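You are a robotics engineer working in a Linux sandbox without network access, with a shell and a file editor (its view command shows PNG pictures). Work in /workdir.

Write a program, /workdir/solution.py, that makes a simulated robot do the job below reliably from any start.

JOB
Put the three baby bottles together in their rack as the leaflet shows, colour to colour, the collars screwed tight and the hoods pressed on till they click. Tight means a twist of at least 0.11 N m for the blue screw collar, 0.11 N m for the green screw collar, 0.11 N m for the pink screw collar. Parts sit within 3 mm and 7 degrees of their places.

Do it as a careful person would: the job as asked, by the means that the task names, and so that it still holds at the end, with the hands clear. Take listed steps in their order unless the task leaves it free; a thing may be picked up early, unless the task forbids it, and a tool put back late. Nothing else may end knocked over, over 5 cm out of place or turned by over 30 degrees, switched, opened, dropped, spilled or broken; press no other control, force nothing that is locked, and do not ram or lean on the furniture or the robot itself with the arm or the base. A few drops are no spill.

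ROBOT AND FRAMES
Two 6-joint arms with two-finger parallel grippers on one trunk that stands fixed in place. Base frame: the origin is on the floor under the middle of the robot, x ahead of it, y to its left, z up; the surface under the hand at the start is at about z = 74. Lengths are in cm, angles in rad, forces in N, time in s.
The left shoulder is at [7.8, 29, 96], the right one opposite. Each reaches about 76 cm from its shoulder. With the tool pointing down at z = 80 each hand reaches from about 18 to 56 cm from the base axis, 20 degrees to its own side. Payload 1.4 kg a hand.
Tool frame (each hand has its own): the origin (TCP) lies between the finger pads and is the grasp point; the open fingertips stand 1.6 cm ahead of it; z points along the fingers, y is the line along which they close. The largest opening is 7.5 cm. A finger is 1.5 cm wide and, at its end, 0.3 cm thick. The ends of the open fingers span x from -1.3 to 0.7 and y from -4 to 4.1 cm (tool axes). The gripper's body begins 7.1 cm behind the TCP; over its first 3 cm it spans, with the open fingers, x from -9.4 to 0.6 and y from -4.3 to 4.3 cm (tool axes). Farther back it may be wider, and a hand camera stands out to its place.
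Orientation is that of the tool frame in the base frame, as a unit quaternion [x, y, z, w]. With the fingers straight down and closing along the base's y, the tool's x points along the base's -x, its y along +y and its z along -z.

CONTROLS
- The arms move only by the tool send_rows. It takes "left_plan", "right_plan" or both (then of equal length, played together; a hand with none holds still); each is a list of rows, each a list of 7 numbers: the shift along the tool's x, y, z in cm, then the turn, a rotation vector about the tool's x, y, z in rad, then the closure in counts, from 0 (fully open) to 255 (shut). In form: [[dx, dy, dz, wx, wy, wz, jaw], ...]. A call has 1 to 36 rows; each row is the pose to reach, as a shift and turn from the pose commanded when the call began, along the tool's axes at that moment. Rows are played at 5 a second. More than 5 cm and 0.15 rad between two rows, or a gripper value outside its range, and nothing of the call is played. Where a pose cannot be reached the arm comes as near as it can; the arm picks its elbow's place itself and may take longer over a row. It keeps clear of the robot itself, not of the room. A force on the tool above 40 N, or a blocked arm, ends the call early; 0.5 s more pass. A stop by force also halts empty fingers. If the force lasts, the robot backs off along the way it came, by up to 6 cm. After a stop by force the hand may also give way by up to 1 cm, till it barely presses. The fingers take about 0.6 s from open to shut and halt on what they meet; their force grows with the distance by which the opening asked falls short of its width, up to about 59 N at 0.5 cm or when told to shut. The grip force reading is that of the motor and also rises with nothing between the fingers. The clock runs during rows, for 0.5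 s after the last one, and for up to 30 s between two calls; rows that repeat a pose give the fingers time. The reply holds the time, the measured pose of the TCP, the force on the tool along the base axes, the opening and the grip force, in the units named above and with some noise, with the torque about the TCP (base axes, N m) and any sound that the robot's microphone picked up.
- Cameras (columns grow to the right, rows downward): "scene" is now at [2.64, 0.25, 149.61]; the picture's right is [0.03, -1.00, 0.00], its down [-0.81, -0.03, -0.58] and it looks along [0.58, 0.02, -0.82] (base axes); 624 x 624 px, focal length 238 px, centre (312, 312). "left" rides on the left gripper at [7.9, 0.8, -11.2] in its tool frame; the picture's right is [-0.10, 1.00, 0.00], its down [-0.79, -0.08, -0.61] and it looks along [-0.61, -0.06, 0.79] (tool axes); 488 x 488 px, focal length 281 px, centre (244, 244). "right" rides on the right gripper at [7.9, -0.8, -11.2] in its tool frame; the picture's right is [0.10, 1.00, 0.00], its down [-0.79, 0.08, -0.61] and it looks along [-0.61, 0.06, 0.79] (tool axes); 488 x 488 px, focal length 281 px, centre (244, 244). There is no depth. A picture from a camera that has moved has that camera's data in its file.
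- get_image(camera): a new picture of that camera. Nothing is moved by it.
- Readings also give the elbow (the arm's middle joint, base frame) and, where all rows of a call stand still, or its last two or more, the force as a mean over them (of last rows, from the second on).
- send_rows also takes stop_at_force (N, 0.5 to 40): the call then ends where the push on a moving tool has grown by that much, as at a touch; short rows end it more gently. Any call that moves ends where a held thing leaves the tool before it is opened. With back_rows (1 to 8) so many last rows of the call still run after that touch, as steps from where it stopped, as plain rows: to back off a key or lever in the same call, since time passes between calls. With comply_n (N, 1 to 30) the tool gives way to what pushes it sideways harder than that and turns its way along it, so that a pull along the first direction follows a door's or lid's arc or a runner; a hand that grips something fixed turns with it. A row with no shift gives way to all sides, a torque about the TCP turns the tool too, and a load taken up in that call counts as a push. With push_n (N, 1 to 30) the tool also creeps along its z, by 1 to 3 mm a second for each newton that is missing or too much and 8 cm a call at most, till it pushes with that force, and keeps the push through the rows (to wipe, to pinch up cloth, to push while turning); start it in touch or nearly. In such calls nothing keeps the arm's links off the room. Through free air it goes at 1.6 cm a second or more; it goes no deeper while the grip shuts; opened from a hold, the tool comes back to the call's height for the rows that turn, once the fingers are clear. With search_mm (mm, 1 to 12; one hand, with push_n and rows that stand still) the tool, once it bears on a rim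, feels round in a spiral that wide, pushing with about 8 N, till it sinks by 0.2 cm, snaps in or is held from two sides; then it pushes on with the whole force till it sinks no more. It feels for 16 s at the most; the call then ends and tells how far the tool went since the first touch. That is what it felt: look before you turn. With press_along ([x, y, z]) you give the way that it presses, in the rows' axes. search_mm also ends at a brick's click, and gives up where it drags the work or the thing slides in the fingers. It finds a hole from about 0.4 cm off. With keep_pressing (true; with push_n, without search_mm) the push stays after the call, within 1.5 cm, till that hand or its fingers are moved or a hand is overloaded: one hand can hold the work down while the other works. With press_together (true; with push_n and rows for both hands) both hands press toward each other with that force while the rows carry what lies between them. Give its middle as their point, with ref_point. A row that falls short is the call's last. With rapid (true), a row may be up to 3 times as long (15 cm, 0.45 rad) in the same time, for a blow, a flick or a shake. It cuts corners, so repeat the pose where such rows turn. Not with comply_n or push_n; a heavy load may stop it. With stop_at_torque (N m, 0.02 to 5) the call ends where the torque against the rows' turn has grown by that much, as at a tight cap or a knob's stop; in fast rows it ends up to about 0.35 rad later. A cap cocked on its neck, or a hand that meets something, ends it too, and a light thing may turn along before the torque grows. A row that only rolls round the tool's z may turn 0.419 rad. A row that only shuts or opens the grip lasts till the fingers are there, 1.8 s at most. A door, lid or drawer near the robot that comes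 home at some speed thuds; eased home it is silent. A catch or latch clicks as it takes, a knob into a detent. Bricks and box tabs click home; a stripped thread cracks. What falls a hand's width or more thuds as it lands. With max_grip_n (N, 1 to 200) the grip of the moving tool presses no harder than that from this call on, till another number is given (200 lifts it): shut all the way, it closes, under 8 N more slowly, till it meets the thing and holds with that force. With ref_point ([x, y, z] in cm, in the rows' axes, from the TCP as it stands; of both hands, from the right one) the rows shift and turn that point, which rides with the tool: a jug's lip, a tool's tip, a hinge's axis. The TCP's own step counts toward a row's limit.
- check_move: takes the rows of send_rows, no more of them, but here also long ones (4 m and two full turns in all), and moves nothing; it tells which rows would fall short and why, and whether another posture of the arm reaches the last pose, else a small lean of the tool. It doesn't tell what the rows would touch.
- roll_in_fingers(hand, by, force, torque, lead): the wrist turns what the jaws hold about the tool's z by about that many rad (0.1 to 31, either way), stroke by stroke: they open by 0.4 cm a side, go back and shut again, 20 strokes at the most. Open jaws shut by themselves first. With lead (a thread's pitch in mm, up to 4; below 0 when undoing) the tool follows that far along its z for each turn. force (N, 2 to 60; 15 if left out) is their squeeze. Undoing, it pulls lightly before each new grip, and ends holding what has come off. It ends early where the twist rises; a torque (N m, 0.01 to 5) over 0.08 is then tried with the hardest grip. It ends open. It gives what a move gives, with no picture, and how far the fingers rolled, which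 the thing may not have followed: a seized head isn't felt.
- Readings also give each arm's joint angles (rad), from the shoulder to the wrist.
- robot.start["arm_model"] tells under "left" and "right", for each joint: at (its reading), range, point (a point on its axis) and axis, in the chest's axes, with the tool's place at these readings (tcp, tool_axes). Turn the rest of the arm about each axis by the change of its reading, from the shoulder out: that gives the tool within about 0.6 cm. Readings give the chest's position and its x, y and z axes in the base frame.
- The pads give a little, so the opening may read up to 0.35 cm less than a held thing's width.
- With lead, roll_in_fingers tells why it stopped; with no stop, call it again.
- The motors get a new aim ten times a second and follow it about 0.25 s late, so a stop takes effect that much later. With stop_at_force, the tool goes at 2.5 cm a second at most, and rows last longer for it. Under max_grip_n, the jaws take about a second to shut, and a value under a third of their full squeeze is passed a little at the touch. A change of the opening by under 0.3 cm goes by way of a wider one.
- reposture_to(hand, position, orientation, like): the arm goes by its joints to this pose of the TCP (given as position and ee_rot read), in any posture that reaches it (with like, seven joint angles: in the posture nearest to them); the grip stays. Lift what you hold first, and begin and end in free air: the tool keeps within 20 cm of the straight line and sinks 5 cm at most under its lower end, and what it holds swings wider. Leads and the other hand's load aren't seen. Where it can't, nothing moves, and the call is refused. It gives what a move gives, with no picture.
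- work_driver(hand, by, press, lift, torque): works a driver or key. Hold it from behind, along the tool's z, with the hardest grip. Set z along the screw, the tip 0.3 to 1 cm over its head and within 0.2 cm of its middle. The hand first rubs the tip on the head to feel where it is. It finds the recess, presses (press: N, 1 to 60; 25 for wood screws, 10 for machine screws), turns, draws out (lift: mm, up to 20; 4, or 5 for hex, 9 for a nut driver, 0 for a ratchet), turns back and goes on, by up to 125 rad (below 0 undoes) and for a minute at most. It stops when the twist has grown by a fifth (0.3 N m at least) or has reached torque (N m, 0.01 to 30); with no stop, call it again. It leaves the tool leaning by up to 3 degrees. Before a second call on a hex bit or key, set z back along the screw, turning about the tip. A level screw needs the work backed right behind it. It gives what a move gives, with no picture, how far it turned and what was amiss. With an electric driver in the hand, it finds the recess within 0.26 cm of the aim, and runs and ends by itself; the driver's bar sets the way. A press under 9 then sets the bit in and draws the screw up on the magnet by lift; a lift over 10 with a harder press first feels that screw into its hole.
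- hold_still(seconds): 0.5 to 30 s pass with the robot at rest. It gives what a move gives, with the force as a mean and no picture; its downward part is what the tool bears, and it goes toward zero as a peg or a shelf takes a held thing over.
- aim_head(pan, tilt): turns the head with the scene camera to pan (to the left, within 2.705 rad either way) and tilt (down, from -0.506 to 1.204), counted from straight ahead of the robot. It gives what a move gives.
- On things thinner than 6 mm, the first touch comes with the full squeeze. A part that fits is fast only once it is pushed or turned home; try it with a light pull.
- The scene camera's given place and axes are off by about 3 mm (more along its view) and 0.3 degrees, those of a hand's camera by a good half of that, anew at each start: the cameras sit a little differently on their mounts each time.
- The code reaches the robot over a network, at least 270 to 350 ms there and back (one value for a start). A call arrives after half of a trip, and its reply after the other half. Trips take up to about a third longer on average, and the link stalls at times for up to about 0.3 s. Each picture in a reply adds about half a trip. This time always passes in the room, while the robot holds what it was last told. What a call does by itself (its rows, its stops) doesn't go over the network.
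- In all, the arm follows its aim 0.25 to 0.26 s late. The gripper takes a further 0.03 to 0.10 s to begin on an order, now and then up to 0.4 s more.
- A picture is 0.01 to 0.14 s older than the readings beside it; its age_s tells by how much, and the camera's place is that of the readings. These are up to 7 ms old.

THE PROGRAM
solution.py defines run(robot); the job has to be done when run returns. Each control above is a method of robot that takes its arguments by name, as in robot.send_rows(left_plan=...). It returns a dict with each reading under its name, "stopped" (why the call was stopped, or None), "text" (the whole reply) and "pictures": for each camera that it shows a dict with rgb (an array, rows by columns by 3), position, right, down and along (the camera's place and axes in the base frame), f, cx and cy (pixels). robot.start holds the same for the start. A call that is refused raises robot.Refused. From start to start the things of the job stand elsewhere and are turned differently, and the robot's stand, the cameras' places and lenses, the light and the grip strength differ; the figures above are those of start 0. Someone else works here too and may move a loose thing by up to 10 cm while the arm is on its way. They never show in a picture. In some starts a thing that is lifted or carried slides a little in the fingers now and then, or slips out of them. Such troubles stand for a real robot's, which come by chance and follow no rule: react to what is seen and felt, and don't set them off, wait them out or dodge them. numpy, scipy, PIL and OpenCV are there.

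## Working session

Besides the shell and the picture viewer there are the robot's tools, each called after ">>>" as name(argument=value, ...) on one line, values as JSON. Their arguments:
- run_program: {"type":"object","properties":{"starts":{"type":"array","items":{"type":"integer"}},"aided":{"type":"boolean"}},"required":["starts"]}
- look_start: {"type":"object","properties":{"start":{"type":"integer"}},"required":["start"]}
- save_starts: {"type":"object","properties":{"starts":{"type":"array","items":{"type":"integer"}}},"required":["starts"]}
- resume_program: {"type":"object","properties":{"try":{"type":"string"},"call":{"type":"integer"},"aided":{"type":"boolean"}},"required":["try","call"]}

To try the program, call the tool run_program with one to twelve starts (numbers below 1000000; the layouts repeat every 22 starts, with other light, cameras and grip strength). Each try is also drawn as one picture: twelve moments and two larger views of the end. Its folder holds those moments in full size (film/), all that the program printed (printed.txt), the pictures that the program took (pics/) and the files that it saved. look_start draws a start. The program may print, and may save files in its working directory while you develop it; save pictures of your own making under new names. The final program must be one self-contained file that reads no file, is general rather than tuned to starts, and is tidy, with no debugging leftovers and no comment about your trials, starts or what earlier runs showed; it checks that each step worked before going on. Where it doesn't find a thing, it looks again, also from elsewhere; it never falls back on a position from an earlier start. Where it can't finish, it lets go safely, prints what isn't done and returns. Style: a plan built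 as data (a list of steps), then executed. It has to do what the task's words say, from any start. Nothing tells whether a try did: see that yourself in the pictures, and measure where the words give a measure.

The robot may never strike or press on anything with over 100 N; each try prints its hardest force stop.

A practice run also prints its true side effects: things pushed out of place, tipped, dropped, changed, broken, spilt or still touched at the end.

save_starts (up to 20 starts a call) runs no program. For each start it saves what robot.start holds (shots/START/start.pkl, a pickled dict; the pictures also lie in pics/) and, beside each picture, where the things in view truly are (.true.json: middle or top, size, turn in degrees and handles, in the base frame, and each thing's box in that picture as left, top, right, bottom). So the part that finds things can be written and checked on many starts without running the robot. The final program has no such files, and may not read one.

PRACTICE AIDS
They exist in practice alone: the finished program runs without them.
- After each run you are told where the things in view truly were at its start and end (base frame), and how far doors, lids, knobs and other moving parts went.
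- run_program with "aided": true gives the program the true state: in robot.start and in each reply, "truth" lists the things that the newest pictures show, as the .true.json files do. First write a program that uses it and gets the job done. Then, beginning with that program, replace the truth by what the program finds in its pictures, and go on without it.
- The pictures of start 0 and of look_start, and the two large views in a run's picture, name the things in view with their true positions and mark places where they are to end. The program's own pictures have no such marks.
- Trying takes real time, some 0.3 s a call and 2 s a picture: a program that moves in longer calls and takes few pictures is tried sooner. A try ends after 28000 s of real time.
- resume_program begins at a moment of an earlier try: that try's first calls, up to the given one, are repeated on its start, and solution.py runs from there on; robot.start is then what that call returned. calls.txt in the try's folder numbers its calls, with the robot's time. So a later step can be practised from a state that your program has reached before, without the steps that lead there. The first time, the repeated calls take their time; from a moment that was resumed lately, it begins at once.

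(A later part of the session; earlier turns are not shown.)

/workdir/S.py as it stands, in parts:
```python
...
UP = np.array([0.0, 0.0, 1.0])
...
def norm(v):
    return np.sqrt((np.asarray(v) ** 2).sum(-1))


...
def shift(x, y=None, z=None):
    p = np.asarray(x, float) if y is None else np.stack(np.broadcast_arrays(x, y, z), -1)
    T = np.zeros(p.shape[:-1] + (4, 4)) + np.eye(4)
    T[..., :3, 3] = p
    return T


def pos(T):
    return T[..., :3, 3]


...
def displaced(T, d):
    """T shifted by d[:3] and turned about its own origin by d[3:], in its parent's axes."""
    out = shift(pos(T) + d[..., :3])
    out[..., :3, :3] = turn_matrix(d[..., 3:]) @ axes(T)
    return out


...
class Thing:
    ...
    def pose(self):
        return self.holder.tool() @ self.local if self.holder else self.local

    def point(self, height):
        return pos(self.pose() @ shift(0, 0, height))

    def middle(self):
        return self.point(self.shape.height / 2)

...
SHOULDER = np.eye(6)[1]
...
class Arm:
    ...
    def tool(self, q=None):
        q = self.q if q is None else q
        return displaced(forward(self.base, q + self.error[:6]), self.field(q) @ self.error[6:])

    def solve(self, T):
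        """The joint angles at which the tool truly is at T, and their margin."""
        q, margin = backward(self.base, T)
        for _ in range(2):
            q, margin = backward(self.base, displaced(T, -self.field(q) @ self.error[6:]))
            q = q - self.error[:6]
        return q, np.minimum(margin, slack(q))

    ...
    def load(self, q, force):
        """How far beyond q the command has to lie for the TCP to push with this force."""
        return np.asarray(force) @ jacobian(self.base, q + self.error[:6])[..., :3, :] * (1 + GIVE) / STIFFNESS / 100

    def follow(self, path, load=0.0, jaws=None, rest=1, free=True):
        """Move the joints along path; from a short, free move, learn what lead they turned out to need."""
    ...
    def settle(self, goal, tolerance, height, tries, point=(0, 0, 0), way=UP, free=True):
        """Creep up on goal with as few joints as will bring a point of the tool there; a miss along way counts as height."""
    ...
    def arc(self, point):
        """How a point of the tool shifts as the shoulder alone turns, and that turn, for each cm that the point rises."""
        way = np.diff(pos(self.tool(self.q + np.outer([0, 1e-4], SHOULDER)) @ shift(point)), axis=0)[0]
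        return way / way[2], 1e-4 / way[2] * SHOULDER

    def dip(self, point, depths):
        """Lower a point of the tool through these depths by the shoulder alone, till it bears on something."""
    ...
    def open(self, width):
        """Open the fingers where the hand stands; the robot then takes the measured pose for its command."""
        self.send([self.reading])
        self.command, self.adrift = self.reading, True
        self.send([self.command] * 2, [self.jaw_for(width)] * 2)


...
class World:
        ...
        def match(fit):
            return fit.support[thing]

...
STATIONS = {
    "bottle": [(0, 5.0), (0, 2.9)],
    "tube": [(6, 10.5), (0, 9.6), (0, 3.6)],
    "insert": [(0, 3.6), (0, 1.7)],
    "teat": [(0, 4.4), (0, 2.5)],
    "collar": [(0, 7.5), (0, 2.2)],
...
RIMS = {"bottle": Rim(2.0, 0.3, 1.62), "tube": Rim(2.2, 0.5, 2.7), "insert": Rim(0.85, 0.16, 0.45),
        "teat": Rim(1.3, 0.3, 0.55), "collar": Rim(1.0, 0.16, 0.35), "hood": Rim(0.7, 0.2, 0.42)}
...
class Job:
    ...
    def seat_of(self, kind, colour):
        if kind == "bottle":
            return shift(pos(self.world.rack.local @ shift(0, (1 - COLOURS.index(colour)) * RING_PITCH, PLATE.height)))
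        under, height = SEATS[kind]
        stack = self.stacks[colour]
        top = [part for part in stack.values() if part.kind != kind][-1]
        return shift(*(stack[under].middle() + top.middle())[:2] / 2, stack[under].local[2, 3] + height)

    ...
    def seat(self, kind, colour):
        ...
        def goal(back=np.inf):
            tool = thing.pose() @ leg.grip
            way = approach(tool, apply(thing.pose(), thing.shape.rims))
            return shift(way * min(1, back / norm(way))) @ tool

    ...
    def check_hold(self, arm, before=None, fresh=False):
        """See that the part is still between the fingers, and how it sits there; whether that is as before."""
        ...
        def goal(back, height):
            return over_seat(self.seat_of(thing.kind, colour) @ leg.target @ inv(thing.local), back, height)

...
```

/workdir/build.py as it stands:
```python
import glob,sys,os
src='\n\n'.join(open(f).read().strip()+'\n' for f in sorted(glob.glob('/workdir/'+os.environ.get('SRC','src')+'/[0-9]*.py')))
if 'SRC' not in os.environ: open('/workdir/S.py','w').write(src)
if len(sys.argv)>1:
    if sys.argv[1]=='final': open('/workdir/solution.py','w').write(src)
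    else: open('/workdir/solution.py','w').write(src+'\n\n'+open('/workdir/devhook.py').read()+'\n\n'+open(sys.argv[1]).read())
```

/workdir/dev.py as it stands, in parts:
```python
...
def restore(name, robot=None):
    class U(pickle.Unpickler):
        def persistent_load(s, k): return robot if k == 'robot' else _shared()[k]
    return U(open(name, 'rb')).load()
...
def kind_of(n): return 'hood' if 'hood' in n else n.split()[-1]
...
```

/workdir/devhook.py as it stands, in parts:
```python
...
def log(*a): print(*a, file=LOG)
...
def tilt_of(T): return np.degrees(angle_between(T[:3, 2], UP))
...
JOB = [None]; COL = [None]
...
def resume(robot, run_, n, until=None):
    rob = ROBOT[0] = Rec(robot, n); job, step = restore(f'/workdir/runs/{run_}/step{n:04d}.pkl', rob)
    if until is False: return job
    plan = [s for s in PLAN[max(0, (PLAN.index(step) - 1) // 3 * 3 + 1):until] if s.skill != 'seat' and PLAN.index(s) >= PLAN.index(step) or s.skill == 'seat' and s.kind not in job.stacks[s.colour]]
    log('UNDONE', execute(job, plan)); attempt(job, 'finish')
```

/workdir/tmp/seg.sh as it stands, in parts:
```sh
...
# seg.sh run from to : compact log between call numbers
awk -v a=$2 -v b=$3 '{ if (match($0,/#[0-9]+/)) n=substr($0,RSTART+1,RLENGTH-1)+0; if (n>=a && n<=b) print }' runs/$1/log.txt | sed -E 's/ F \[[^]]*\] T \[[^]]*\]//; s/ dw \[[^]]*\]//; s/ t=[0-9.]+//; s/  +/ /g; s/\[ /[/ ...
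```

```bash
cd /workdir; sed -n 406,470p runs/034_start24/log.txt | sed -E 's/ F \[[^]]*\] T \[[^]]*\]//; s/ dw \[[^]]*\]//; s/ t=[0-9.]+//; s/  +/ /g; s/\[ /[/g; s/ \]/]/g' | cut -c1-190
```

```text
SET_IN teat [36.6 -15.21 80.37] t0 right lean 23 w3.16 d0 final True fall 0.00 rest [51.28 -2.03 84.79] t0
 #321 r 9r at [50.73 -2.33 91.36] miss [-0.21 0.07 -0.31] dq [2 2 8 -1 -3 0] w 3.06
 #322 LOOK q=0.80 n=1096 r dp [0.19 0.23 -0.] teat:[0.01 0. -0.01]/0d s0.89n144 ERR [0.09 0.12 0.07] t0/0
 #323 r 4r at [50.9 -2.35 89.52] miss [-0.05 0.06 -0.23] dq [2 6 -2 1 2 0] w 3.06
 #324 LOOK q=0.85 n=1140 r dp [-0.09 -0.04 -0.07] teat:[0.01 0. -0.01]/0d s0.92n145 ERR [0.13 0.17 0.04] t1/1
 #325 r 2r at [51.05 -2.31 89.58] miss [-0.04 -0.02 -0.16] dq [0 3 0 1 -2 0] w 3.06
 DIP [0.87 1.45 2.02] offset [0.1 0.11 2.32]
 #326 r 2r at [51.07 -2.3 89.04] miss [0.11 0.07 0.32] dq [0 -5 -2 -2 0 -1] w 3.06
 #327 r 2r at [51.07 -2.31 89.04] miss [0.09 0.05 0.82] dq [0 -17 1 -1 0 0] w 3.06
 dipped [0.1 0.09 1.78]
 #328 LOOK q=0.85 n=1144 r dp [-0. -0.02 -0.06] teat:[0. 0. -0.01]/0d s0.92n145 ERR [0.08 0.15 0.07] t1/1
 sits False teat [0.1 0.08 1.73] t0.5 0.55
 #329 r 2r at [51.15 -2.27 89.77] miss [0. 0. 0.02] dq [0 -1 1 -1 0 0] w 3.06
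 DIP [1.07 1.65 2.22] offset [0.21 0.14 2.52]
 #330 r 2r at [50.97 -2.38 88.18] miss [-0.06 -0.04 -0.53] dq [0 11 -2 1 0 0] w 3.06
 #331 r 2r at [50.97 -2.38 88.18] miss [-0. -0. -0.01] dq [0 -1 2 -1 0 0] w 3.06
 dipped [-0.04 -0.01 0.91]
 #332 LOOK q=0.81 n=1127 r dp [0. -0. 0.01] teat:[0. 0. -0.01]/0d s0.91n146 ERR [0.09 0.19 0.07] t1/2
 sits False teat [0.01 0.02 0.93] t1.5 0.55
 #333 r 2r at [51.16 -2.27 89.8] miss [0.01 0.01 0.06] dq [0 -1 0 0 0 0] w 3.06
 #334 r 2r at [50.92 -2.42 89.79] miss [-0.1 -0.06 0.03] dq [0 0 -2 7 0 0] w 3.06
 #335 r 2r at [51.19 -2.24 89.87] miss [0.17 0.11 0.05] dq [0 -1 2 -11 0 -1] w 3.06
 #336 r 2r at [51.11 -2.29 89.85] miss [0.1 0.06 0.03] dq [0 0 0 -4 0 0] w 3.06
 DIP [1.16 1.73 2.31] offset [0.16 0.12 2.61]
 #337 r 2r at [50.92 -2.41 88.24] miss [-0.06 -0.04 -0.46] dq [0 10 -3 2 0 0] w 3.06
 #338 r 2r at [50.94 -2.4 88.22] miss [0.02 0.01 0.01] dq [0 -1 1 -2 0 0] w 3.06
 dipped [-0.08 -0.03 0.96]
 #339 LOOK q=0.83 n=1121 r dp [0. -0.01 0.01] teat:[0. -0. -0.]/0d s0.90n145 ERR [0.05 0.16 0.01] t2/2
 sits False teat [-0.03 -0. 0.97] t1.6 0.55
 #340 r 2r at [51.12 -2.3 89.9] miss [0. 0. 0.16] dq [0 -3 0 0 0 0] w 3.06
 #341 r 2r at [50.94 -2.44 89.86] miss [0.03 -0. 0.02] dq [0 0 -1 -1 0 -3] w 3.06
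 DIP [1.16 1.73 2.31] offset [-0.03 -0.05 2.61]
 #342 r 2r at [50.79 -2.53 88.31] miss [-0.03 -0.01 -0.4] dq [0 9 -2 1 0 0] w 3.06
 #343 r 2r at [50.8 -2.56 88.3] miss [0.03 -0.01 0.1] dq [0 -2 0 0 2 0] w 3.06
 dipped [-0.23 -0.21 1.04]
 #344 LOOK q=0.84 n=1123 r dp [-0.01 0.03 -0.01] teat:[0. -0. -0.]/0d s0.90n145 ERR [0.09 0.14 0.07] t2/2
 sits False teat [-0.19 -0.12 1.03] t2.0 0.55
 #345 r 2r at [50.97 -2.38 89.82] miss [0.01 0.05 0.08] dq [0 -2 1 -2 -2 0] w 3.06
 #346 r 2r at [51.23 -2.22 89.26] miss [-0.14 -0.09 -0.46] dq [0 9 -1 6 0 0] w 3.06
 #347 r 2r at [51.37 -2.13 89.48] miss [-0.01 -0.01 -0.23] dq [0 4 1 -2 0 0] w 3.06
 #348 LOOK q=0.82 n=1134 r dp [0.04 -0.01 0.1] teat:[0. -0. -0.]/0d s0.90n145 ERR [0.12 0.13 0.09] t1/1
 DIP [0.9 1.47 2.05] offset [0.47 0.26 2.35]
 #349 r 2r at [51.4 -2.15 89.33] miss [0.09 0.06 0.63] dq [0 -12 0 -1 0 0] w 3.06
 #350 r 2r at [51.4 -2.15 89.33] miss [0.14 0.09 1.19] dq [0 -23 0 0 0 0] w 3.06
 dipped [0.44 0.25 2.09]
 #351 LOOK q=0.84 n=1136 r dp [-0.02 0. -0.08] teat:[0. -0. -0.]/0d s0.92n145 ERR [0.08 0.12 0.06] t1/1
 sits False teat [0.4 0.25 2.01] t0.5 0.55
 #352 r 2r at [51.42 -2.13 89.34] miss [-0.01 -0. -0.41] dq [0 8 0 -2 0 0] w 3.06
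 #353 r 2r at [51. -2.36 90.19] miss [0.13 0.08 0.43] dq [0 -8 0 -4 0 0] w 3.06
 #354 r 2r at [50.92 -2.43 90.21] miss [0.05 0.01 0.44] dq [0 -8 0 0 2 1] w 3.06
 #355 r 2r at [50.87 -2.42 89.95] miss [-0. 0.02 0.17] dq [0 -4 0 0 -2 -3] w 3.06
 #356 LOOK q=0.84 n=1140 r dp [0. -0.02 -0.02] teat:[0. 0. -0.]/0d s0.90n145 ERR [0.08 0.12 0.13] t0/0
 DIP [1.24 1.81 2.39] offset [-0.11 -0.06 2.69]
 #357 r 2r at [50.72 -2.55 88.35] miss [-0.02 -0.03 -0.36] dq [0 8 -1 0 0 -1] w 3.06
 #358 r 2r at [50.73 -2.58 88.35] miss [0.03 -0.01 0.19] dq [0 -4 0 0 2 0] w 3.06
 dipped [-0.32 -0.24 1.09]
 #359 LOOK q=0.83 n=1115 r dp [-0.03 0.04 -0.02] teat:[0. -0. -0.]/0d s0.88n145 ERR [0.1 0.12 0.02] t2/2
 sits False teat [-0.28 -0.15 1.08] t2.1 0.55
 #360 r 2r at [50.9 -2.39 90.17] miss [0.04 0.06 0.45] dq [0 -9 1 -2 -2 0] w 3.06
 #361 r 2r at [51.38 -2.11 89.73] miss [0.01 0.02 0.01] dq [0 0 -1 0 0 2] w 3.06
 #362 LOOK q=0.81 n=1129 r dp [0.12 0.05 0.05] teat:[-0. -0. -0.]/0d s0.90n144 ERR [0.1 0.2 0.09] t1/2
 #363 r 2r at [51.36 -2.14 89.73] miss [-0.03 -0.02 -0.03] dq [0 0 0 1 0 -1] w 3.06
 DIP [1.04 1.62 2.19] offset [0.42 0.26 2.49]
 #364 r 2r at [51.37 -2.18 89.26] miss [0.12 0.04 0.56] dq [0 -10 -1 -2 2 1] w 3.06
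 #365 r 2r at [51.38 -2.17 89.28] miss [0.14 0.09 1.12] dq [0 -22 0 0 0 0] w 3.06
```

```bash
cd /workdir; grep -l search_mm src_v*/* tmp/*.py 2>/dev/null | head; cat > tmp/dd.py <<'E'
from dev import *
import re
kind=sys.argv[1]; rows=[]
for d in sorted(glob.glob('/workdir/runs/03[2-4]_*')):
    last=None; k=0
    for l in open(d+'/log.txt'):
        m=re.match(r'\s+#(\d+) LOOK',l)
        if m:last=int(m[1])
        if l.startswith('SET_IN'):k=0
        m=re.match(r'\s+sits (\w+) (.*?) \[(.*?)\] t([\d.]+) ([\d.]+)',l)
        if m and m[2].split()[-1]==kind:
            k+=1
            w,arm,p,T=restore(f'{d}/snap/{last:04d}.pkl'); t=arm.held
            if t is None or not T: continue
            def tr(kk):
                c=[x for x in T if kind_of(x['name'])==kk and norm((t.middle()-x['centre'])[:2])<1.8]
                return (np.array(c[0]['centre']),c[0]['tilt']) if c else (np.full(3,np.nan),np.nan)
            me=tr(kind)
            o=np.array(m[3].split(),float)
            print(d[-11:-8],d[-2:],last,k,'est',o,'t',m[4],*[f'{kk} {(me[0]-tr(kk)[0])[:2]}t{tr(kk)[1]}' for kk in sys.argv[2:]],'me t',me[1])
E
cd tmp; python3 dd.py teat tube bottle | grep ^034 | head -90
```

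```text
tmp/e_search.py
034 22 1037 1 est [ 0.   -0.1   0.51] t 1.6 tube [ 0.1 -0.1]t0 bottle [ 0.  -0.1]t0 me t 2
034 24 304 1 est [-0.08  0.08  0.47] t 2.6 tube [0. 0.]t0 bottle [-0.1  0.1]t0 me t 2
034 24 328 1 est [0.1  0.08 1.73] t 0.5 tube [0.1 0.1]t0 bottle [0.1 0.1]t0 me t 1
034 24 332 2 est [0.01 0.02 0.93] t 1.5 tube [0. 0.]t0 bottle [0. 0.]t0 me t 2
034 24 339 3 est [-0.03 -0.    0.97] t 1.6 tube [0. 0.]t0 bottle [0. 0.]t0 me t 2
034 24 344 4 est [-0.19 -0.12  1.03] t 2.0 tube [-0.1 -0.1]t0 bottle [-0.2 -0.1]t0 me t 2
034 24 351 5 est [0.4  0.25 2.01] t 0.5 tube [0.5 0.3]t0 bottle [0.4 0.3]t0 me t 1
034 24 359 6 est [-0.28 -0.15  1.08] t 2.1 tube [-0.2  0. ]t0 bottle [-0.3 -0.1]t0 me t 2
034 24 366 7 est [0.3  0.2  1.98] t 0.4 tube [0.4 0.3]t0 bottle [0.3 0.2]t0 me t 1
034 24 374 8 est [-0.19 -0.11  0.97] t 2.1 tube [-0.1  0. ]t0 bottle [-0.2 -0.1]t0 me t 2
034 24 382 9 est [0.71 0.43 2.01] t 0.8 tube [0.7 0.4]t0 bottle [0.7 0.4]t0 me t 1
034 24 389 10 est [-0.   -0.12  0.99] t 2.4 tube [0. 0.]t0 bottle [ 0.  -0.1]t0 me t 3
034 24 419 1 est [-0.18 -0.13  0.35] t 2.1 tube [0. 0.]t0 bottle [-0.1 -0.1]t0 me t 2
034 24 441 1 est [-0.05  0.07  0.5 ] t 2.2 tube [-0.1  0.1]t0 bottle [-0.1 -0.1]t0 me t 3
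034 27 294 1 est [-0.05 -0.05  0.01] t 1.8 tube [0. 0.]t0 bottle [-0.1 -0.1]t0 me t 2
034 27 321 1 est [-0.03 -0.11  0.62] t 2.0 tube [0. 0.]t0 bottle [ 0.  -0.1]t0 me t 2
034 27 327 2 est [-0.08 -0.12  0.49] t 2.3 tube [-0.1  0. ]t0 bottle [-0.1 -0.1]t0 me t 2
034 27 350 1 est [-0.14 -0.06  0.96] t 1.9 tube [-0.1 -0.1]t0 bottle [-0.2 -0.1]t0 me t 2
034 27 360 2 est [0.19 0.05 1.79] t 0.7 tube [0.2 0.1]t0 bottle [0.1 0.1]t0 me t 0
034 27 365 3 est [-0.05 -0.02  0.41] t 2.5 tube [0. 0.]t0 bottle [-0.1  0. ]t0 me t 2
034 29 669 1 est [0.05 0.02 1.56] t 1.3 tube [ 0.1 -0.1]t0 bottle [ 0.  -0.1]t0 me t 1
034 29 675 2 est [-0.1   0.08  0.6 ] t 2.3 tube [0. 0.]t0 bottle [-0.1  0. ]t0 me t 2
034 29 681 3 est [-0.09  0.06  1.21] t 2.1 tube [ 0.  -0.1]t0 bottle [-0.1 -0.1]t0 me t 1
034 29 690 4 est [ 0.27 -0.12  1.86] t 0.7 tube [ 0.3 -0.2]t0 bottle [ 0.3 -0.2]t0 me t 0
034 29 697 5 est [ 0.36 -0.15  1.94] t 0.4 tube [ 0.4 -0.3]t0 bottle [ 0.3 -0.3]t0 me t 0
034 29 706 6 est [-0.22  0.11  1.06] t 2.7 tube [-0.1  0. ]t0 bottle [-0.2  0. ]t0 me t 2
034 29 713 7 est [ 0.61 -0.25  1.95] t 0.2 tube [ 0.7 -0.4]t0 bottle [ 0.6 -0.4]t0 me t 1
034 29 721 8 est [-0.19  0.08  1.04] t 2.8 tube [-0.1  0. ]t0 bottle [-0.2  0. ]t0 me t 2
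034 29 728 9 est [ 0.47 -0.22  1.92] t 0.8 tube [ 0.5 -0.2]t0 bottle [ 0.4 -0.3]t0 me t 0
034 29 741 10 est [-0.18  0.1   1.08] t 3.1 tube [-0.2  0.1]t0 bottle [-0.3  0.1]t0 me t 2
034 29 771 1 est [ 0.02 -0.03  0.6 ] t 1.9 tube [ 0.  -0.1]t0 bottle [-0.1  0. ]t0 me t 2
034 29 783 2 est [-0.14  0.07  0.68] t 1.9 tube [-0.1  0. ]t0 bottle [-0.2  0. ]t0 me t 1
034 29 788 3 est [ 0.35 -0.22  1.9 ] t 0.5 tube [ 0.3 -0.3]t0 bottle [ 0.2 -0.2]t0 me t 1
034 29 794 4 est [-0.16  0.07  0.1 ] t 2.0 tube [-0.1  0. ]t1 bottle [-0.2  0.1]t1 me t 1
034 29 820 1 est [-0.04 -0.02  0.9 ] t 1.5 tube [-0.1  0. ]t0 bottle [-0.1  0. ]t0 me t 1
034 29 827 2 est [-0.03  0.01  0.77] t 1.6 tube [-0.1  0. ]t0 bottle [-0.1  0. ]t0 me t 1
034 29 832 3 est [-0.05 -0.04  1.48] t 1.4 tube [-0.1  0. ]t0 bottle [-0.1  0. ]t0 me t 1
034 29 837 4 est [0.32 0.2  1.86] t 0.4 tube [0.3 0.2]t0 bottle [0.3 0.2]t0 me t 1
034 29 848 5 est [ 0.01 -0.02  0.86] t 1.9 tube [0. 0.]t0 bottle [0. 0.]t0 me t 1
034 29 854 6 est [0.5  0.36 1.88] t 0.3 tube [0.4 0.2]t0 bottle [0.4 0.3]t0 me t 1
034 29 863 7 est [-0.16 -0.06  0.03] t 2.3 tube [0. 0.]t0 bottle [-0.1 -0.1]t0 me t 2
034 34 331 1 est [-0.09 -0.06  0.88] t 1.7 tube [-0.1 -0.1]t0 bottle [-0.1 -0.1]t0 me t 1
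034 34 337 2 est [0.21 0.07 1.72] t 0.4 tube [0.2 0. ]t0 bottle [0.1 0. ]t0 me t 1
034 34 347 3 est [-0.07 -0.06  0.44] t 2.0 tube [-0.1 -0.1]t0 bottle [-0.2 -0.1]t0 me t 1
034 34 370 1 est [-0.1  -0.07  0.52] t 2.2 tube [-0.1  0. ]t0 bottle [-0.2 -0.1]t0 me t 2
034 34 394 1 est [-0.2   0.01  0.46] t 2.1 tube [0. 0.]t0 bottle [-0.1  0. ]t0 me t 2
034 50 289 1 est [-0.1  -0.08  0.27] t 2.3 tube [-0.1  0. ]t0 bottle [-0.2  0. ]t0 me t 2
034 50 314 1 est [-0.02 -0.04  0.88] t 1.9 tube [0. 0.]t0 bottle [0. 0.]t0 me t 1
034 50 320 2 est [-0.08 -0.09  0.34] t 2.5 tube [ 0.  -0.1]t0 bottle [-0.1 -0.1]t0 me t 2
034 50 342 1 est [-0.07 -0.06  0.86] t 2.1 tube [ 0.  -0.1]t0 bottle [ 0.  -0.1]t0 me t 1
034 50 348 2 est [-0.16 -0.09  0.24] t 3.0 tube [0. 0.]t0 bottle [-0.1 -0.1]t0 me t 2
034 55 358 1 est [0.14 0.05 1.78] t 0.2 tube [0.2 0.1]t0 bottle [0.1 0.1]t0 me t 1
034 55 364 2 est [-0.13 -0.06  0.93] t 1.6 tube [-0.1  0. ]t0 bottle [-0.2  0. ]t0 me t 1
034 55 370 3 est [0.3  0.17 1.97] t 0.4 tube [0.3 0.2]t0 bottle [0.2 0.2]t0 me t 1
034 55 377 4 est [-0.11 -0.04  0.92] t 1.7 tube [-0.1  0. ]t0 bottle [-0.2  0. ]t0 me t 1
034 55 382 5 est [0.46 0.32 1.98] t 0.9 tube [0.5 0.3]t0 bottle [0.4 0.3]t0 me t 1
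034 55 390 6 est [-0.24 -0.16  1.08] t 2.0 tube [-0.2 -0.1]t0 bottle [-0.3 -0.1]t0 me t 1
034 55 396 7 est [0.49 0.3  1.95] t 0.7 tube [0.5 0.3]t0 bottle [0.4 0.3]t0 me t 1
034 55 402 8 est [-0.15 -0.12  0.1 ] t 2.7 tube [ 0.  -0.1]t1 bottle [-0.1 -0.1]t1 me t 2
034 63 299 1 est [ 0.07 -0.06  0.86] t 1.7 tube [-0.1  0. ]t0 bottle [0. 0.]t0 me t 1
034 63 306 2 est [-0.04  0.01  0.58] t 2.3 tube [-0.1  0.1]t0 bottle [-0.1  0.1]t0 me t 2
034 63 311 3 est [-0.19  0.04  1.22] t 2.1 tube [-0.2  0.1]t0 bottle [-0.2  0.1]t0 me t 1
034 63 316 4 est [ 0.36 -0.18  1.88] t 0.4 tube [ 0.3 -0.1]t0 bottle [ 0.3 -0.1]t0 me t 0
034 63 325 5 est [-0.13  0.02  1.01] t 2.5 tube [-0.2  0.1]t0 bottle [-0.2  0.1]t0 me t 2
034 63 330 6 est [ 0.47 -0.22  1.88] t 0.4 tube [ 0.4 -0.2]t0 bottle [ 0.4 -0.2]t0 me t 0
034 63 338 7 est [-0.2   0.07  1.02] t 2.8 tube [-0.2  0.1]t0 bottle [-0.2  0.1]t0 me t 2
034 63 345 8 est [ 0.32 -0.14  1.87] t 0.9 tube [ 0.3 -0.1]t0 bottle [ 0.3 -0.1]t0 me t 0
034 63 352 9 est [-0.05  0.11  1.3 ] t 2.4 tube [-0.1  0.2]t0 bottle [-0.2  0.2]t0 me t 2
034 63 360 10 est [ 0.55 -0.22  1.87] t 0.5 tube [ 0.5 -0.2]t0 bottle [ 0.4 -0.2]t0 me t 0
034 63 390 1 est [-0.05 -0.    0.12] t 2.6 tube [-0.1  0. ]t1 bottle [-0.2  0.1]t1 me t 2
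034 63 414 1 est [-0.06  0.04  0.35] t 1.9 tube [0. 0.]t0 bottle [-0.1  0.1]t0 me t 2
034 63 439 1 est [0.07 0.03 0.91] t 1.1 tube [-0.2 -0.2]t0 bottle [-0.3 -0.2]t0 me t 1
034 63 445 2 est [0.06 0.02 0.92] t 1.1 tube [-0.2 -0.1]t0 bottle [-0.3 -0.1]t0 me t 1
034 63 451 3 est [ 0.04 -0.01  0.93] t 1.3 tube [-0.2 -0.1]t0 bottle [-0.3 -0.2]t0 me t 1
034 63 456 4 est [0.38 0.2  1.6 ] t 0.3 tube [0.2 0. ]t0 bottle [0.1 0. ]t0 me t 0
034 63 466 5 est [0.05 0.03 1.83] t 0.5 tube [-0.3 -0.1]t1 bottle [-0.3 -0.1]t1 me t 1
034 63 473 6 est [0.09 0.09 0.29] t 1.8 tube [-0.1  0. ]t0 bottle [-0.2 -0.1]t0 me t 2
```

```bash
cd /workdir; for s in 24 29 63 27; do echo == $s; grep -E "^STEP seat (teat|collar|hood)" runs/034_start$s/log.txt | cut -c1-50 | tr '\n' ';'; echo; done; cd tmp;  python3 dd.py collar teat bottle | grep ^034 | head -90
```

```text
== 24
STEP seat teat blue #284 t=505.6 cpu=72;STEP seat teat green #309 t=548.8 cpu=77;STEP seat teat green #400 t=674.6 cpu=88;STEP seat teat pink #423 t=707.7 cpu=91;STEP seat collar blue #446 t=745.2 cpu=94;STEP seat collar green #482 t=797.2 cpu=98;STEP seat collar pink #534 t=871.4 cpu=103;STEP seat collar pink #630 t=1008.7 cpu=115;STEP seat collar pink #718 t=1130.8 cpu=126;STEP seat hood blue #957 t=1639.3 cpu=141;STEP seat hood green #1027 t=1733.7 cpu=147;STEP seat hood green #1028 t=1737.4 cpu=147;STEP seat hood pink #1028 t=1737.4 cpu=148;STEP seat hood green #1057 t=1782.7 cpu=151;STEP seat hood green #1061 t=1793.0 cpu=152;STEP seat hood green #1064 t=1799.0 cpu=154;STEP seat hood green #1067 t=1804.5 cpu=154;
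== 29
STEP seat teat blue #647 t=1238.0 cpu=181;STEP seat teat blue #752 t=1381.1 cpu=192;STEP seat teat green #798 t=1443.3 cpu=197;STEP seat collar blue #867 t=1536.9 cpu=203;STEP seat collar green #910 t=1602.2 cpu=207;STEP seat collar green #911 t=1605.7 cpu=207;STEP seat collar green #911 t=1605.7 cpu=208;STEP seat collar green #911 t=1605.7 cpu=208;STEP seat collar green #911 t=1605.7 cpu=209;STEP seat collar green #911 t=1605.7 cpu=209;STEP seat hood blue #984 t=1767.0 cpu=212;
== 63
STEP seat teat blue #281 t=482.9 cpu=73;STEP seat teat blue #371 t=605.2 cpu=86;STEP seat teat green #394 t=639.2 cpu=90;STEP seat teat pink #418 t=677.0 cpu=94;STEP seat collar blue #477 t=758.0 cpu=99;STEP seat collar green #515 t=815.1 cpu=105;STEP seat collar pink #590 t=914.9 cpu=111;STEP seat hood blue #928 t=1625.9 cpu=129;STEP seat hood blue #932 t=1635.1 cpu=130;STEP seat hood green #983 t=1721.8 cpu=139;STEP seat hood pink #1018 t=1775.0 cpu=143;
== 27
STEP seat teat blue #271 t=475.4 cpu=62;STEP seat teat green #298 t=520.2 cpu=67;STEP seat teat pink #332 t=570.7 cpu=72;STEP seat collar blue #370 t=624.0 cpu=76;STEP seat collar green #431 t=704.4 cpu=82;STEP seat collar pink #454 t=739.6 cpu=85;STEP seat hood blue #707 t=1257.3 cpu=102;STEP seat hood green #732 t=1297.1 cpu=104;STEP seat hood green #736 t=1308.5 cpu=105;STEP seat hood pink #741 t=1317.0 cpu=106;STEP seat hood green #769 t=1358.2 cpu=111;STEP seat hood green #773 t=1367.5 cpu=112;STEP seat hood green #776 t=1372.7 cpu=113;STEP seat hood green #784 t=1385.8 cpu=115;
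034 22 1064 1 est [-0.04 -0.05  0.73] t 1.3 teat [-0.1 -0.1]t0 bottle [-0.1 -0.1]t0 me t 1
034 22 1069 2 est [ 0.   -0.02  0.35] t 1.5 teat [0. 0.]t0 bottle [-0.1 -0.1]t0 me t 1
034 24 469 1 est [0.07 0.05 0.48] t 1.0 teat [ 0.1 -0.1]t0 bottle [0.  0.1]t0 me t 3
034 24 478 2 est [ 0.02 -0.02  0.14] t 1.2 teat [-0.1  0. ]t1 bottle [0.1 0.1]t1 me t 1
034 24 500 1 est [-0.07 -0.07  0.5 ] t 1.5 teat [0. 0.]t0 bottle [-0.1 -0.1]t0 me t 1
034 24 506 2 est [-0.06 -0.02  0.57] t 1.3 teat [-0.1  0. ]t0 bottle [-0.1  0. ]t0 me t 1
034 24 516 3 est [-0.15 -0.1   0.79] t 1.4 teat [-0.1 -0.1]t1 bottle [-0.2 -0.1]t1 me t 1
034 24 521 4 est [0.3  0.17 1.81] t 0.3 teat [0.4 0.2]t0 bottle [0.3 0.2]t0 me t 2
034 24 530 5 est [0.05 0.03 0.24] t 1.7 teat [0. 0.]t0 bottle [0. 0.]t0 me t 4
034 24 554 1 est [-0.1  -0.08  0.5 ] t 2.0 teat [nan nan]t0 bottle [nan nan]t0 me t nan
034 24 563 2 est [0.43 0.19 1.76] t 0.7 teat [nan nan]t0 bottle [nan nan]t0 me t nan
034 24 571 3 est [-0.03 -0.09  0.81] t 1.9 teat [nan nan]t0 bottle [nan nan]t0 me t nan
034 24 577 4 est [-0.13 -0.11  0.4 ] t 2.8 teat [nan nan]t1 bottle [nan nan]t1 me t nan
034 24 582 5 est [0.38 0.15 1.73] t 0.7 teat [nan nan]t0 bottle [nan nan]t0 me t nan
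034 24 588 6 est [-0.1  -0.08  0.94] t 2.5 teat [nan nan]t0 bottle [nan nan]t0 me t nan
034 24 593 7 est [0.31 0.19 1.69] t 4.3 teat [nan nan]t0 bottle [nan nan]t0 me t nan
034 24 601 8 est [-0.19 -0.12  1.27] t 5.8 teat [nan nan]t0 bottle [nan nan]t0 me t nan
034 24 610 9 est [0.34 0.01 1.67] t 4.4 teat [nan nan]t0 bottle [nan nan]t0 me t nan
034 24 619 10 est [-0.04  0.05  0.89] t 6.1 teat [nan nan]t0 bottle [nan nan]t0 me t nan
034 24 649 1 est [-0.04 -0.05  1.01] t 1.0 teat [nan nan]t0 bottle [nan nan]t0 me t nan
034 24 657 2 est [0.12 0.05 0.81] t 0.8 teat [nan nan]t0 bottle [nan nan]t0 me t nan
034 24 665 3 est [-0.08 -0.02  0.4 ] t 1.7 teat [nan nan]t0 bottle [nan nan]t0 me t nan
034 24 672 4 est [-0.17 -0.06  0.56] t 2.0 teat [nan nan]t0 bottle [nan nan]t0 me t nan
034 24 678 5 est [0.35 0.14 1.82] t 0.3 teat [nan nan]t0 bottle [nan nan]t0 me t nan
034 24 683 6 est [-0.28 -0.13  1.15] t 2.0 teat [nan nan]t1 bottle [nan nan]t0 me t nan
034 24 689 7 est [0.3  0.11 1.76] t 0.5 teat [nan nan]t0 bottle [nan nan]t0 me t nan
034 24 696 8 est [-0.09 -0.19  1.06] t 2.3 teat [nan nan]t0 bottle [nan nan]t0 me t nan
034 24 701 9 est [0.37 0.08 1.8 ] t 0.7 teat [nan nan]t0 bottle [nan nan]t0 me t nan
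034 24 707 10 est [0.5  0.21 1.85] t 0.4 teat [nan nan]t0 bottle [nan nan]t0 me t nan
034 24 739 1 est [0.   0.01 0.02] t 1.2 teat [nan nan]t1 bottle [nan nan]t1 me t nan
034 27 392 1 est [-0.02 -0.07  0.4 ] t 1.6 teat [0.  0.1]t0 bottle [ 0.  -0.1]t0 me t 1
034 27 397 2 est [ 0.07 -0.    0.96] t 1.1 teat [0.  0.1]t0 bottle [0. 0.]t0 me t 1
034 27 407 3 est [-0.02 -0.02  0.35] t 1.9 teat [ 0.  -0.1]t0 bottle [ 0.  -0.1]t0 me t 1
034 27 415 4 est [-0.04 -0.14  0.83] t 1.3 teat [-0.1  0. ]t1 bottle [ 0.1 -0.1]t1 me t 1
034 27 420 5 est [0.45 0.17 2.02] t 1.7 teat [-0.1  0. ]t2 bottle [-0.1 -0.2]t2 me t 2
034 27 427 6 est [-0.04 -0.13  0.23] t 1.0 teat [-0.1  0. ]t1 bottle [0.1 0. ]t1 me t 1
034 27 450 1 est [-0.17 -0.08  0.12] t 1.3 teat [-0.1  0. ]t0 bottle [0. 0.]t0 me t 0
034 27 475 1 est [-0.25 -0.09  0.69] t 1.3 teat [nan nan]t0 bottle [nan nan]t0 me t nan
034 27 481 2 est [-0.13 -0.04  0.33] t 1.4 teat [nan nan]t1 bottle [nan nan]t1 me t nan
034 29 888 1 est [-0.04 -0.01  0.6 ] t 0.9 teat [0. 0.]t0 bottle [-0.2  0. ]t0 me t 1
034 29 893 2 est [0.02 0.03 0.72] t 0.6 teat [0. 0.]t0 bottle [-0.2  0. ]t0 me t 1
034 29 900 3 est [-0.17 -0.19  0.76] t 0.7 teat [-0.1 -0.1]t0 bottle [-0.2 -0.2]t0 me t 0
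034 29 906 4 est [-0.04 -0.05  0.12] t 0.5 teat [0. 0.]t1 bottle [ 0.  -0.1]t1 me t 1
034 34 417 1 est [-0.14 -0.07  0.32] t 1.6 teat [0. 0.]t0 bottle [0. 0.]t0 me t 0
034 34 439 1 est [-0.1  -0.08  0.23] t 1.9 teat [-0.1  0. ]t1 bottle [0. 0.]t1 me t 3
034 34 461 1 est [-0.05 -0.01  0.07] t 2.1 teat [nan nan]t1 bottle [nan nan]t1 me t nan
034 50 371 1 est [0.65 0.73 1.94] t 1.6 teat [0.2 0.3]t3 bottle [0.4 0.6]t3 me t 3
034 50 379 2 est [-0.05  0.01  0.46] t 2.9 teat [0. 0.]t0 bottle [-0.1  0.1]t0 me t 3
034 50 386 3 est [ 0.02 -0.04  0.2 ] t 3.2 teat [ 0.1 -0.1]t0 bottle [-0.1  0.1]t0 me t 3
034 50 414 1 est [-0.01  0.01  0.45] t 1.8 teat [0.  0.1]t0 bottle [-0.1  0. ]t0 me t 2
034 50 420 2 est [-0.01  0.    0.47] t 1.9 teat [0. 0.]t0 bottle [-0.1  0. ]t0 me t 2
034 50 427 3 est [0.06 0.02 0.05] t 1.8 teat [0.1 0. ]t1 bottle [0.1 0. ]t1 me t 1
034 50 450 1 est [-0.02  0.    0.09] t 1.6 teat [nan nan]t1 bottle [nan nan]t1 me t nan
034 55 694 1 est [0.11 0.1  1.89] t 0.3 teat [0.3 0.2]t0 bottle [0.1 0.2]t0 me t 1
034 55 703 2 est [0.32 0.24 1.98] t 0.7 teat [0.4 0.3]t0 bottle [0.4 0.3]t0 me t 1
034 55 713 3 est [-0.1  -0.05  0.18] t 1.8 teat [0. 0.]t1 bottle [0.  0.1]t1 me t 1
034 63 499 1 est [-0.15 -0.11  0.52] t 1.4 teat [ 0.  -0.1]t0 bottle [-0.2  0. ]t0 me t 1
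034 63 504 2 est [0.36 0.38 2.03] t 1.6 teat [0.3 0.2]t1 bottle [0.3 0.4]t1 me t 2
034 63 511 3 est [-0.05 -0.1   0.12] t 1.6 teat [ 0.  -0.2]t1 bottle [-0.1  0.1]t1 me t 1
034 63 536 1 est [-0.12 -0.04  0.55] t 1.6 teat [ 0.  -0.1]t0 bottle [-0.2  0. ]t0 me t 1
034 63 544 2 est [0.01 0.01 0.47] t 1.5 teat [0. 0.]t0 bottle [0.  0.1]t0 me t 1
034 63 549 3 est [-0.26 -0.19  0.59] t 2.1 teat [0. 0.]t1 bottle [-0.2 -0.1]t1 me t 2
034 63 558 4 est [0.14 0.18 0.96] t 0.7 teat [0.  0.1]t0 bottle [0.1 0.3]t0 me t 1
034 63 566 5 est [-0.08 -0.12  0.56] t 1.7 teat [-0.1  0. ]t0 bottle [-0.1  0. ]t0 me t 1
034 63 574 6 est [0.37 0.27 1.86] t 1.0 teat [0.3 0.3]t0 bottle [0.4 0.4]t0 me t 1
034 63 580 7 est [-0.19 -0.08  1.03] t 1.3 teat [-0.2 -0.1]t0 bottle [-0.2 -0.1]t0 me t 1
034 63 586 8 est [-0.03 -0.    0.11] t 1.6 teat [0. 0.]t1 bottle [0.  0.1]t1 me t 1
034 63 608 1 est [-0.01 -0.01  0.13] t 1.5 teat [nan nan]t1 bottle [nan nan]t1 me t nan
```

```bash
cd /workdir; cat > tmp/x2.py <<'E'
def jiggle(arm, force, radius, twist=0):
    turns = np.linspace(0, 4 * np.pi, 13)[1:]
    size = np.minimum(1, np.minimum(turns, turns[-1] - turns) / 2.5)
    here = arm.tool() @ shift(pos(arm.held.local))
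    poses = displaced(here, size[:, None] * np.c_[radius * np.cos(turns), radius * np.sin(turns), np.zeros((12, 3)), twist * np.sin(turns / 2)]) @ shift(-pos(arm.held.local))
    path = arm.solve(poses)[0]
    path = np.vstack([path, path[-1] + 0.002 * SHOULDER])
    arm.follow(path, arm.load(arm.q, -force * UP), free=False)

def trials(self, thing, leg, colour, goal):
    arm, rim, hover, planned = leg.arm, RIMS[thing.kind], STATIONS[thing.kind][-1][1], thing.local
    JOB[0], COL[0] = self, colour
    def offset(): return thing.point(0) - pos(self.seat_of(thing.kind, colour))
    rng = np.random.default_rng(1); k = 0
    self.check_hold(arm)
    for i in range(N):
        way, turn = arm.arc(pos(thing.local))
        aim = np.r_[rng.normal(size=2) * 0.06, 0]
        arm.settle(shift(aim + way * (hover - TOP)) @ goal(0, TOP), 0.1, 0.35, 5, pos(thing.local), way)
        arm.dip(pos(thing.local), offset()[2] - np.linspace(TOP, 0.3, 3))
        self.check_hold(arm); a = offset()
        if rim.passed - 0.1 < a[2] < TOP - 0.3:
            v = VARIANTS[k % len(VARIANTS)]; k += 1
            jiggle(arm, *v); self.check_hold(arm)
            log('TRIAL', v, a, '->', offset(), f't{tilt_of(thing.pose()):.1f}')
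        else: log('TRIAL none', a)
        arm.follow(arm.q + np.outer([0.6, 1], turn) * (hover - offset()[2]), rest=0)
    raise SystemExit
def run(robot):
    global N, TOP, VARIANTS
    Job.enter = trials
    job = resume(robot, '034_start24', 309, False)
    N, TOP, VARIANTS = 30, 1.75, [(3, 0.0), (3, 0.25), (3, 0.45), (1.5, 0.3), (6, 0.25)]
    try: job.seat('teat', 'green')
    except SystemExit: pass
    except Exception: log(traceback.format_exc())
E
python3 build.py tmp/x2.py
```

```text
(no output)
```

>>> resume_program(try="034_start24", call=309, aided=true)

```text
start 24: the program ran to its end; ended at 977 s after 304 calls; force stops 0; side effects: bb teat1 is still touched; picture: runs/040_start24/film.png
truly, at the start (base frame, cm): blue baby bottle middle [33.5, 28.1, 79.7], turned -83.0 degrees; vent tube middle [40.3, 9.0, 75.3], turned -8.0 degrees; vent insert middle [38.2, -8.8, 74.9], turned 93.0 degrees; bottle teat middle [32.9, -1.2, 76.3], turned -36.0 degrees; green baby bottle middle [44.1, 22.9, 79.7], turned 26.0 degrees; vent tube middle [35.6, 37.3, 75.9], turned -81.0 degrees; vent insert middle [59.7, 48.9, 74.9], turned 147.0 degrees; bottle teat middle [36.8, -15.4, 76.3], turned 115.0 degrees; pink baby bottle middle [55.3, 36.5, 79.7], turned -159.0 degrees; vent tube middle [60.2, 27.5, 76.1], turned 23.0 degrees; vent insert middle [50.6, 20.3, 75.7], turned -75.0 degrees; bottle teat middle [74.4, -44.9, 76.3], turned -144.0 degrees; blue screw collar middle [49.5, -31.6, 76.1], turned 52.0 degrees; blue teat hood middle [47.7, -22.7, 77.2], turned -73.0 degrees; green screw collar middle [42.1, -30.2, 76.1], turned 2.0 degrees; pink screw collar middle [39.5, -43.8, 76.1], turned -165.0 degrees
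truly, at the end (base frame, cm): blue baby bottle middle [51.1, 7.0, 79.7], turned -107.0 degrees; vent tube middle [51.0, 7.1, 81.3], turned 71.0 degrees; vent insert middle [51.2, -11.5, 85.8], turned 77.0 degrees; bottle teat middle [51.0, 7.1, 87.1], turned -15.0 degrees; green baby bottle middle [51.3, -2.3, 79.7], turned 7.0 degrees; vent tube middle [51.2, -2.2, 81.3], turned 121.0 degrees; vent insert middle [51.1, -2.2, 85.8], turned 83.0 degrees; bottle teat middle [51.2, -2.0, 90.4], turned 104.0 degrees; pink baby bottle middle [51.3, -11.4, 79.7], turned 141.0 degrees; vent tube middle [51.2, -11.4, 81.3], turned 57.0 degrees; bottle teat middle [74.4, -44.9, 76.3], turned -144.0 degrees; blue screw collar middle [49.5, -31.6, 76.1], turned 52.0 degrees; blue teat hood middle [47.7, -22.7, 77.2], turned -73.0 degrees; green teat hood middle [79.0, -35.0, 76.4], turned 105.0 degrees; bottle rack middle [51.2, -2.2, 75.4], turned -90.0 degrees; leaflet middle [79.2, -6.4, 87.3], turned -90.0 degrees
```

```bash
cd /workdir; grep -E "TRIAL|Trace|Error|!!" runs/040*/log.txt | cut -c1-150 | head -50
```

```text
TRIAL none [-0.22 -0.1   0.1 ]
TRIAL (3, 0.0) [-0.09 -0.12  0.94] -> [-0.11 -0.09  0.05] t2.3
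TRIAL (3, 0.25) [-0.12 -0.12  0.56] -> [-0.16 -0.04  0.04] t2.2
TRIAL (3, 0.45) [-0.19 -0.09  0.53] -> [-0.21 -0.02  0.02] t1.9
TRIAL (1.5, 0.3) [-0.12 -0.09  0.85] -> [-0.47 -0.21  0.14] t2.1
TRIAL (6, 0.25) [-0.19 -0.09  0.88] -> [-0.27 -0.04  0.  ] t1.4
TRIAL (3, 0.0) [-0.17 -0.09  0.83] -> [-0.23 -0.07 -0.01] t1.2
TRIAL none [-0.28 -0.1   0.02]
TRIAL none [-0.19 -0.11  0.26]
TRIAL (3, 0.25) [-0.15 -0.11  0.81] -> [-0.4  -0.07  0.02] t1.2
TRIAL (3, 0.45) [-0.19 -0.1   0.51] -> [-0.22 -0.05  0.01] t1.2
TRIAL none [-0.14 -0.05  0.27]
TRIAL (1.5, 0.3) [-0.21 -0.13  0.84] -> [-0.62 -0.33  0.1 ] t1.4
TRIAL (6, 0.25) [-0.19 -0.12  0.8 ] -> [-0.26 -0.09  0.01] t0.9
TRIAL (3, 0.0) [-0.18 -0.07  0.79] -> [-0.27 -0.09  0.  ] t0.9
TRIAL none [0.32 0.06 1.98]
TRIAL (3, 0.25) [-0.2   0.03  0.84] -> [-0.37 -0.05  0.01] t0.3
TRIAL (3, 0.45) [-0.14 -0.06  0.78] -> [-0.22 -0.14  0.01] t0.9
TRIAL (1.5, 0.3) [-0.12 -0.12  0.81] -> [-0.39 -0.15  0.04] t1.0
TRIAL (6, 0.25) [-0.16 -0.11  0.82] -> [-0.28 -0.08 -0.  ] t0.8
TRIAL (3, 0.0) [-0.24 -0.11  0.89] -> [-0.14 -0.05  0.77] t1.1
TRIAL (3, 0.25) [-0.13 -0.11  0.71] -> [-0.3  -0.04 -0.01] t0.7
TRIAL (3, 0.45) [-0.17 -0.09  0.84] -> [-0.34 -0.03  0.  ] t0.8
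TRIAL (1.5, 0.3) [-0.11 -0.13  0.75] -> [-0.33 -0.11  0.04] t1.4
TRIAL none [-0.2  -0.09  0.13]
TRIAL (6, 0.25) [-0.13 -0.12  0.81] -> [-0.27 -0.02  0.04] t1.4
TRIAL none [-0.2  -0.16  0.22]
TRIAL (3, 0.0) [-0.18 -0.18  0.89] -> [-0.21 -0.15  0.11] t2.0
TRIAL none [-0.2  -0.13  0.22]
TRIAL (3, 0.25) [-0.22 -0.11  0.84] -> [-0.32 -0.08  0.1 ] t1.8
```

```bash
cd /workdir; sed -i "s/'034_start24', 309/'034_start24', 534/; s/job.seat('teat', 'green')/job.seat('collar', 'pink')/; s/N, TOP, VARIANTS = .*/N, TOP, VARIANTS = 26, 1.7, [(3, 0.0), (3, 0.25), (5, 0.25), (3, 0.25, -0.12)]/" tmp/x2.py; python3 build.py tmp/x2.py; ls runs | tail -3
```

```text
038_start18
039_start2
040_start24
```

>>> resume_program(try="034_start24", call=534, aided=true)

```text
start 24: the program ran to its end; ended at 1218 s after 244 calls; force stops 0; side effects: bb collar pink is still touched; picture: runs/041_start24/film.png
truly, at the start (base frame, cm): blue baby bottle middle [33.5, 28.1, 79.7], turned -83.0 degrees; vent tube middle [40.3, 9.0, 75.3], turned -8.0 degrees; vent insert middle [38.2, -8.8, 74.9], turned 93.0 degrees; bottle teat middle [32.9, -1.2, 76.3], turned -36.0 degrees; green baby bottle middle [44.1, 22.9, 79.7], turned 26.0 degrees; vent tube middle [35.6, 37.3, 75.9], turned -81.0 degrees; vent insert middle [59.7, 48.9, 74.9], turned 147.0 degrees; bottle teat middle [36.8, -15.4, 76.3], turned 115.0 degrees; pink baby bottle middle [55.3, 36.5, 79.7], turned -159.0 degrees; vent tube middle [60.2, 27.5, 76.1], turned 23.0 degrees; vent insert middle [50.6, 20.3, 75.7], turned -75.0 degrees; bottle teat middle [74.4, -44.9, 76.3], turned -144.0 degrees; blue screw collar middle [49.5, -31.6, 76.1], turned 52.0 degrees; blue teat hood middle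 [47.7, -22.7, 77.2], turned -73.0 degrees; green screw collar middle [42.1, -30.2, 76.1], turned 2.0 degrees; pink screw collar middle [39.5, -43.8, 76.1], turned -165.0 degrees
truly, at the end (base frame, cm): blue baby bottle middle [51.1, 7.0, 79.7], turned -108.0 degrees; vent tube middle [51.1, 7.0, 81.3], turned 71.0 degrees; vent insert middle [51.2, -11.3, 88.4], turned 80.0 degrees; bottle teat middle [51.1, 7.0, 87.1], turned -16.0 degrees; green baby bottle middle [51.2, -2.2, 79.7], turned 8.0 degrees; vent tube middle [51.2, -2.2, 81.3], turned 113.0 degrees; vent insert middle [51.1, -2.3, 85.8], turned 96.0 degrees; bottle teat middle [51.1, -2.2, 87.1], turned 117.0 degrees; pink baby bottle middle [51.5, -11.2, 82.3], turned 142.0 degrees; vent tube middle [51.4, -11.3, 83.9], turned 59.0 degrees; bottle teat middle [51.1, -11.3, 89.8], turned -130.0 degrees; blue screw collar middle [51.1, 7.0, 85.4], turned 88.0 degrees; blue teat hood middle [47.7, -22.7, 77.2], turned -73.0 degrees; green screw collar middle [51.2, -2.2, 85.4], turned 19.0 degrees; pink screw collar middle [51.3, -11.3, 88.0], turned -130.0 degrees; bottle rack middle [51.1, -2.2, 75.4], turned -90.0 degrees
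```

```bash
cd /workdir; grep -E "TRIAL|Trace|Error|!!" runs/041*/log.txt | cut -c1-150 | head -50
```

```text
TRIAL (3, 0.0) [-0.12 -0.07  1.3 ] -> [-0.25 -0.13  0.77] t1.7
TRIAL (3, 0.25) [-0.12 -0.07  1.26] -> [-0.21 -0.07  0.65] t0.8
TRIAL (5, 0.25) [-0.25 -0.11  0.31] -> [-0.18 -0.09  0.11] t0.7
TRIAL (3, 0.25, -0.12) [-0.2  -0.09  0.46] -> [-0.17 -0.1   0.11] t0.5
TRIAL none [-0.16 -0.11  0.22]
TRIAL none [-0.11 -0.08  0.17]
TRIAL (3, 0.0) [-0.13 -0.08  0.36] -> [-0.11 -0.08  0.1 ] t0.3
TRIAL none [-0.01 -0.05  0.13]
TRIAL none [-0.02 -0.07  0.11]
TRIAL (3, 0.25) [-0.05 -0.03  0.4 ] -> [-0.07 -0.06  0.1 ] t0.1
TRIAL (5, 0.25) [-0.08 -0.08  0.4 ] -> [-0.08 -0.08  0.09] t0.1
TRIAL (3, 0.25, -0.12) [-0.08 -0.05  0.55] -> [-0.05 -0.1   0.11] t0.3
TRIAL none [-0.12 -0.1   0.19]
TRIAL (3, 0.0) [-0.12 -0.06  0.48] -> [-0.09 -0.06  0.08] t0.3
TRIAL (3, 0.25) [-0.1  -0.05  0.42] -> [-0.12 -0.07  0.09] t0.1
TRIAL (5, 0.25) [-0.04 -0.1   0.39] -> [-0.09 -0.1   0.11] t0.4
TRIAL (3, 0.25, -0.12) [-0.1  -0.02  0.45] -> [-0.1  -0.12  0.13] t0.5
TRIAL (3, 0.0) [-0.13 -0.06  0.6 ] -> [-0.08 -0.07  0.1 ] t0.3
TRIAL (3, 0.25) [-0.11 -0.12  0.6 ] -> [-0.13 -0.12  0.11] t0.4
TRIAL (5, 0.25) [-0.17 -0.11  0.49] -> [-0.14 -0.11  0.11] t0.3
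TRIAL (3, 0.25, -0.12) [-0.15 -0.1   0.5 ] -> [-0.14 -0.12  0.12] t0.5
TRIAL (3, 0.0) [-0.14 -0.13  0.45] -> [-0.1  -0.11  0.12] t0.5
TRIAL (3, 0.25) [-0.15 -0.09  0.58] -> [-0.16 -0.12  0.11] t0.4
TRIAL (5, 0.25) [-0.09 -0.12  0.51] -> [-0.14 -0.13  0.12] t0.7
TRIAL (3, 0.25, -0.12) [-0.12 -0.06  0.3 ] -> [-0.09 -0.09  0.1 ] t0.8
TRIAL none [-0.11 -0.12  0.15]
```

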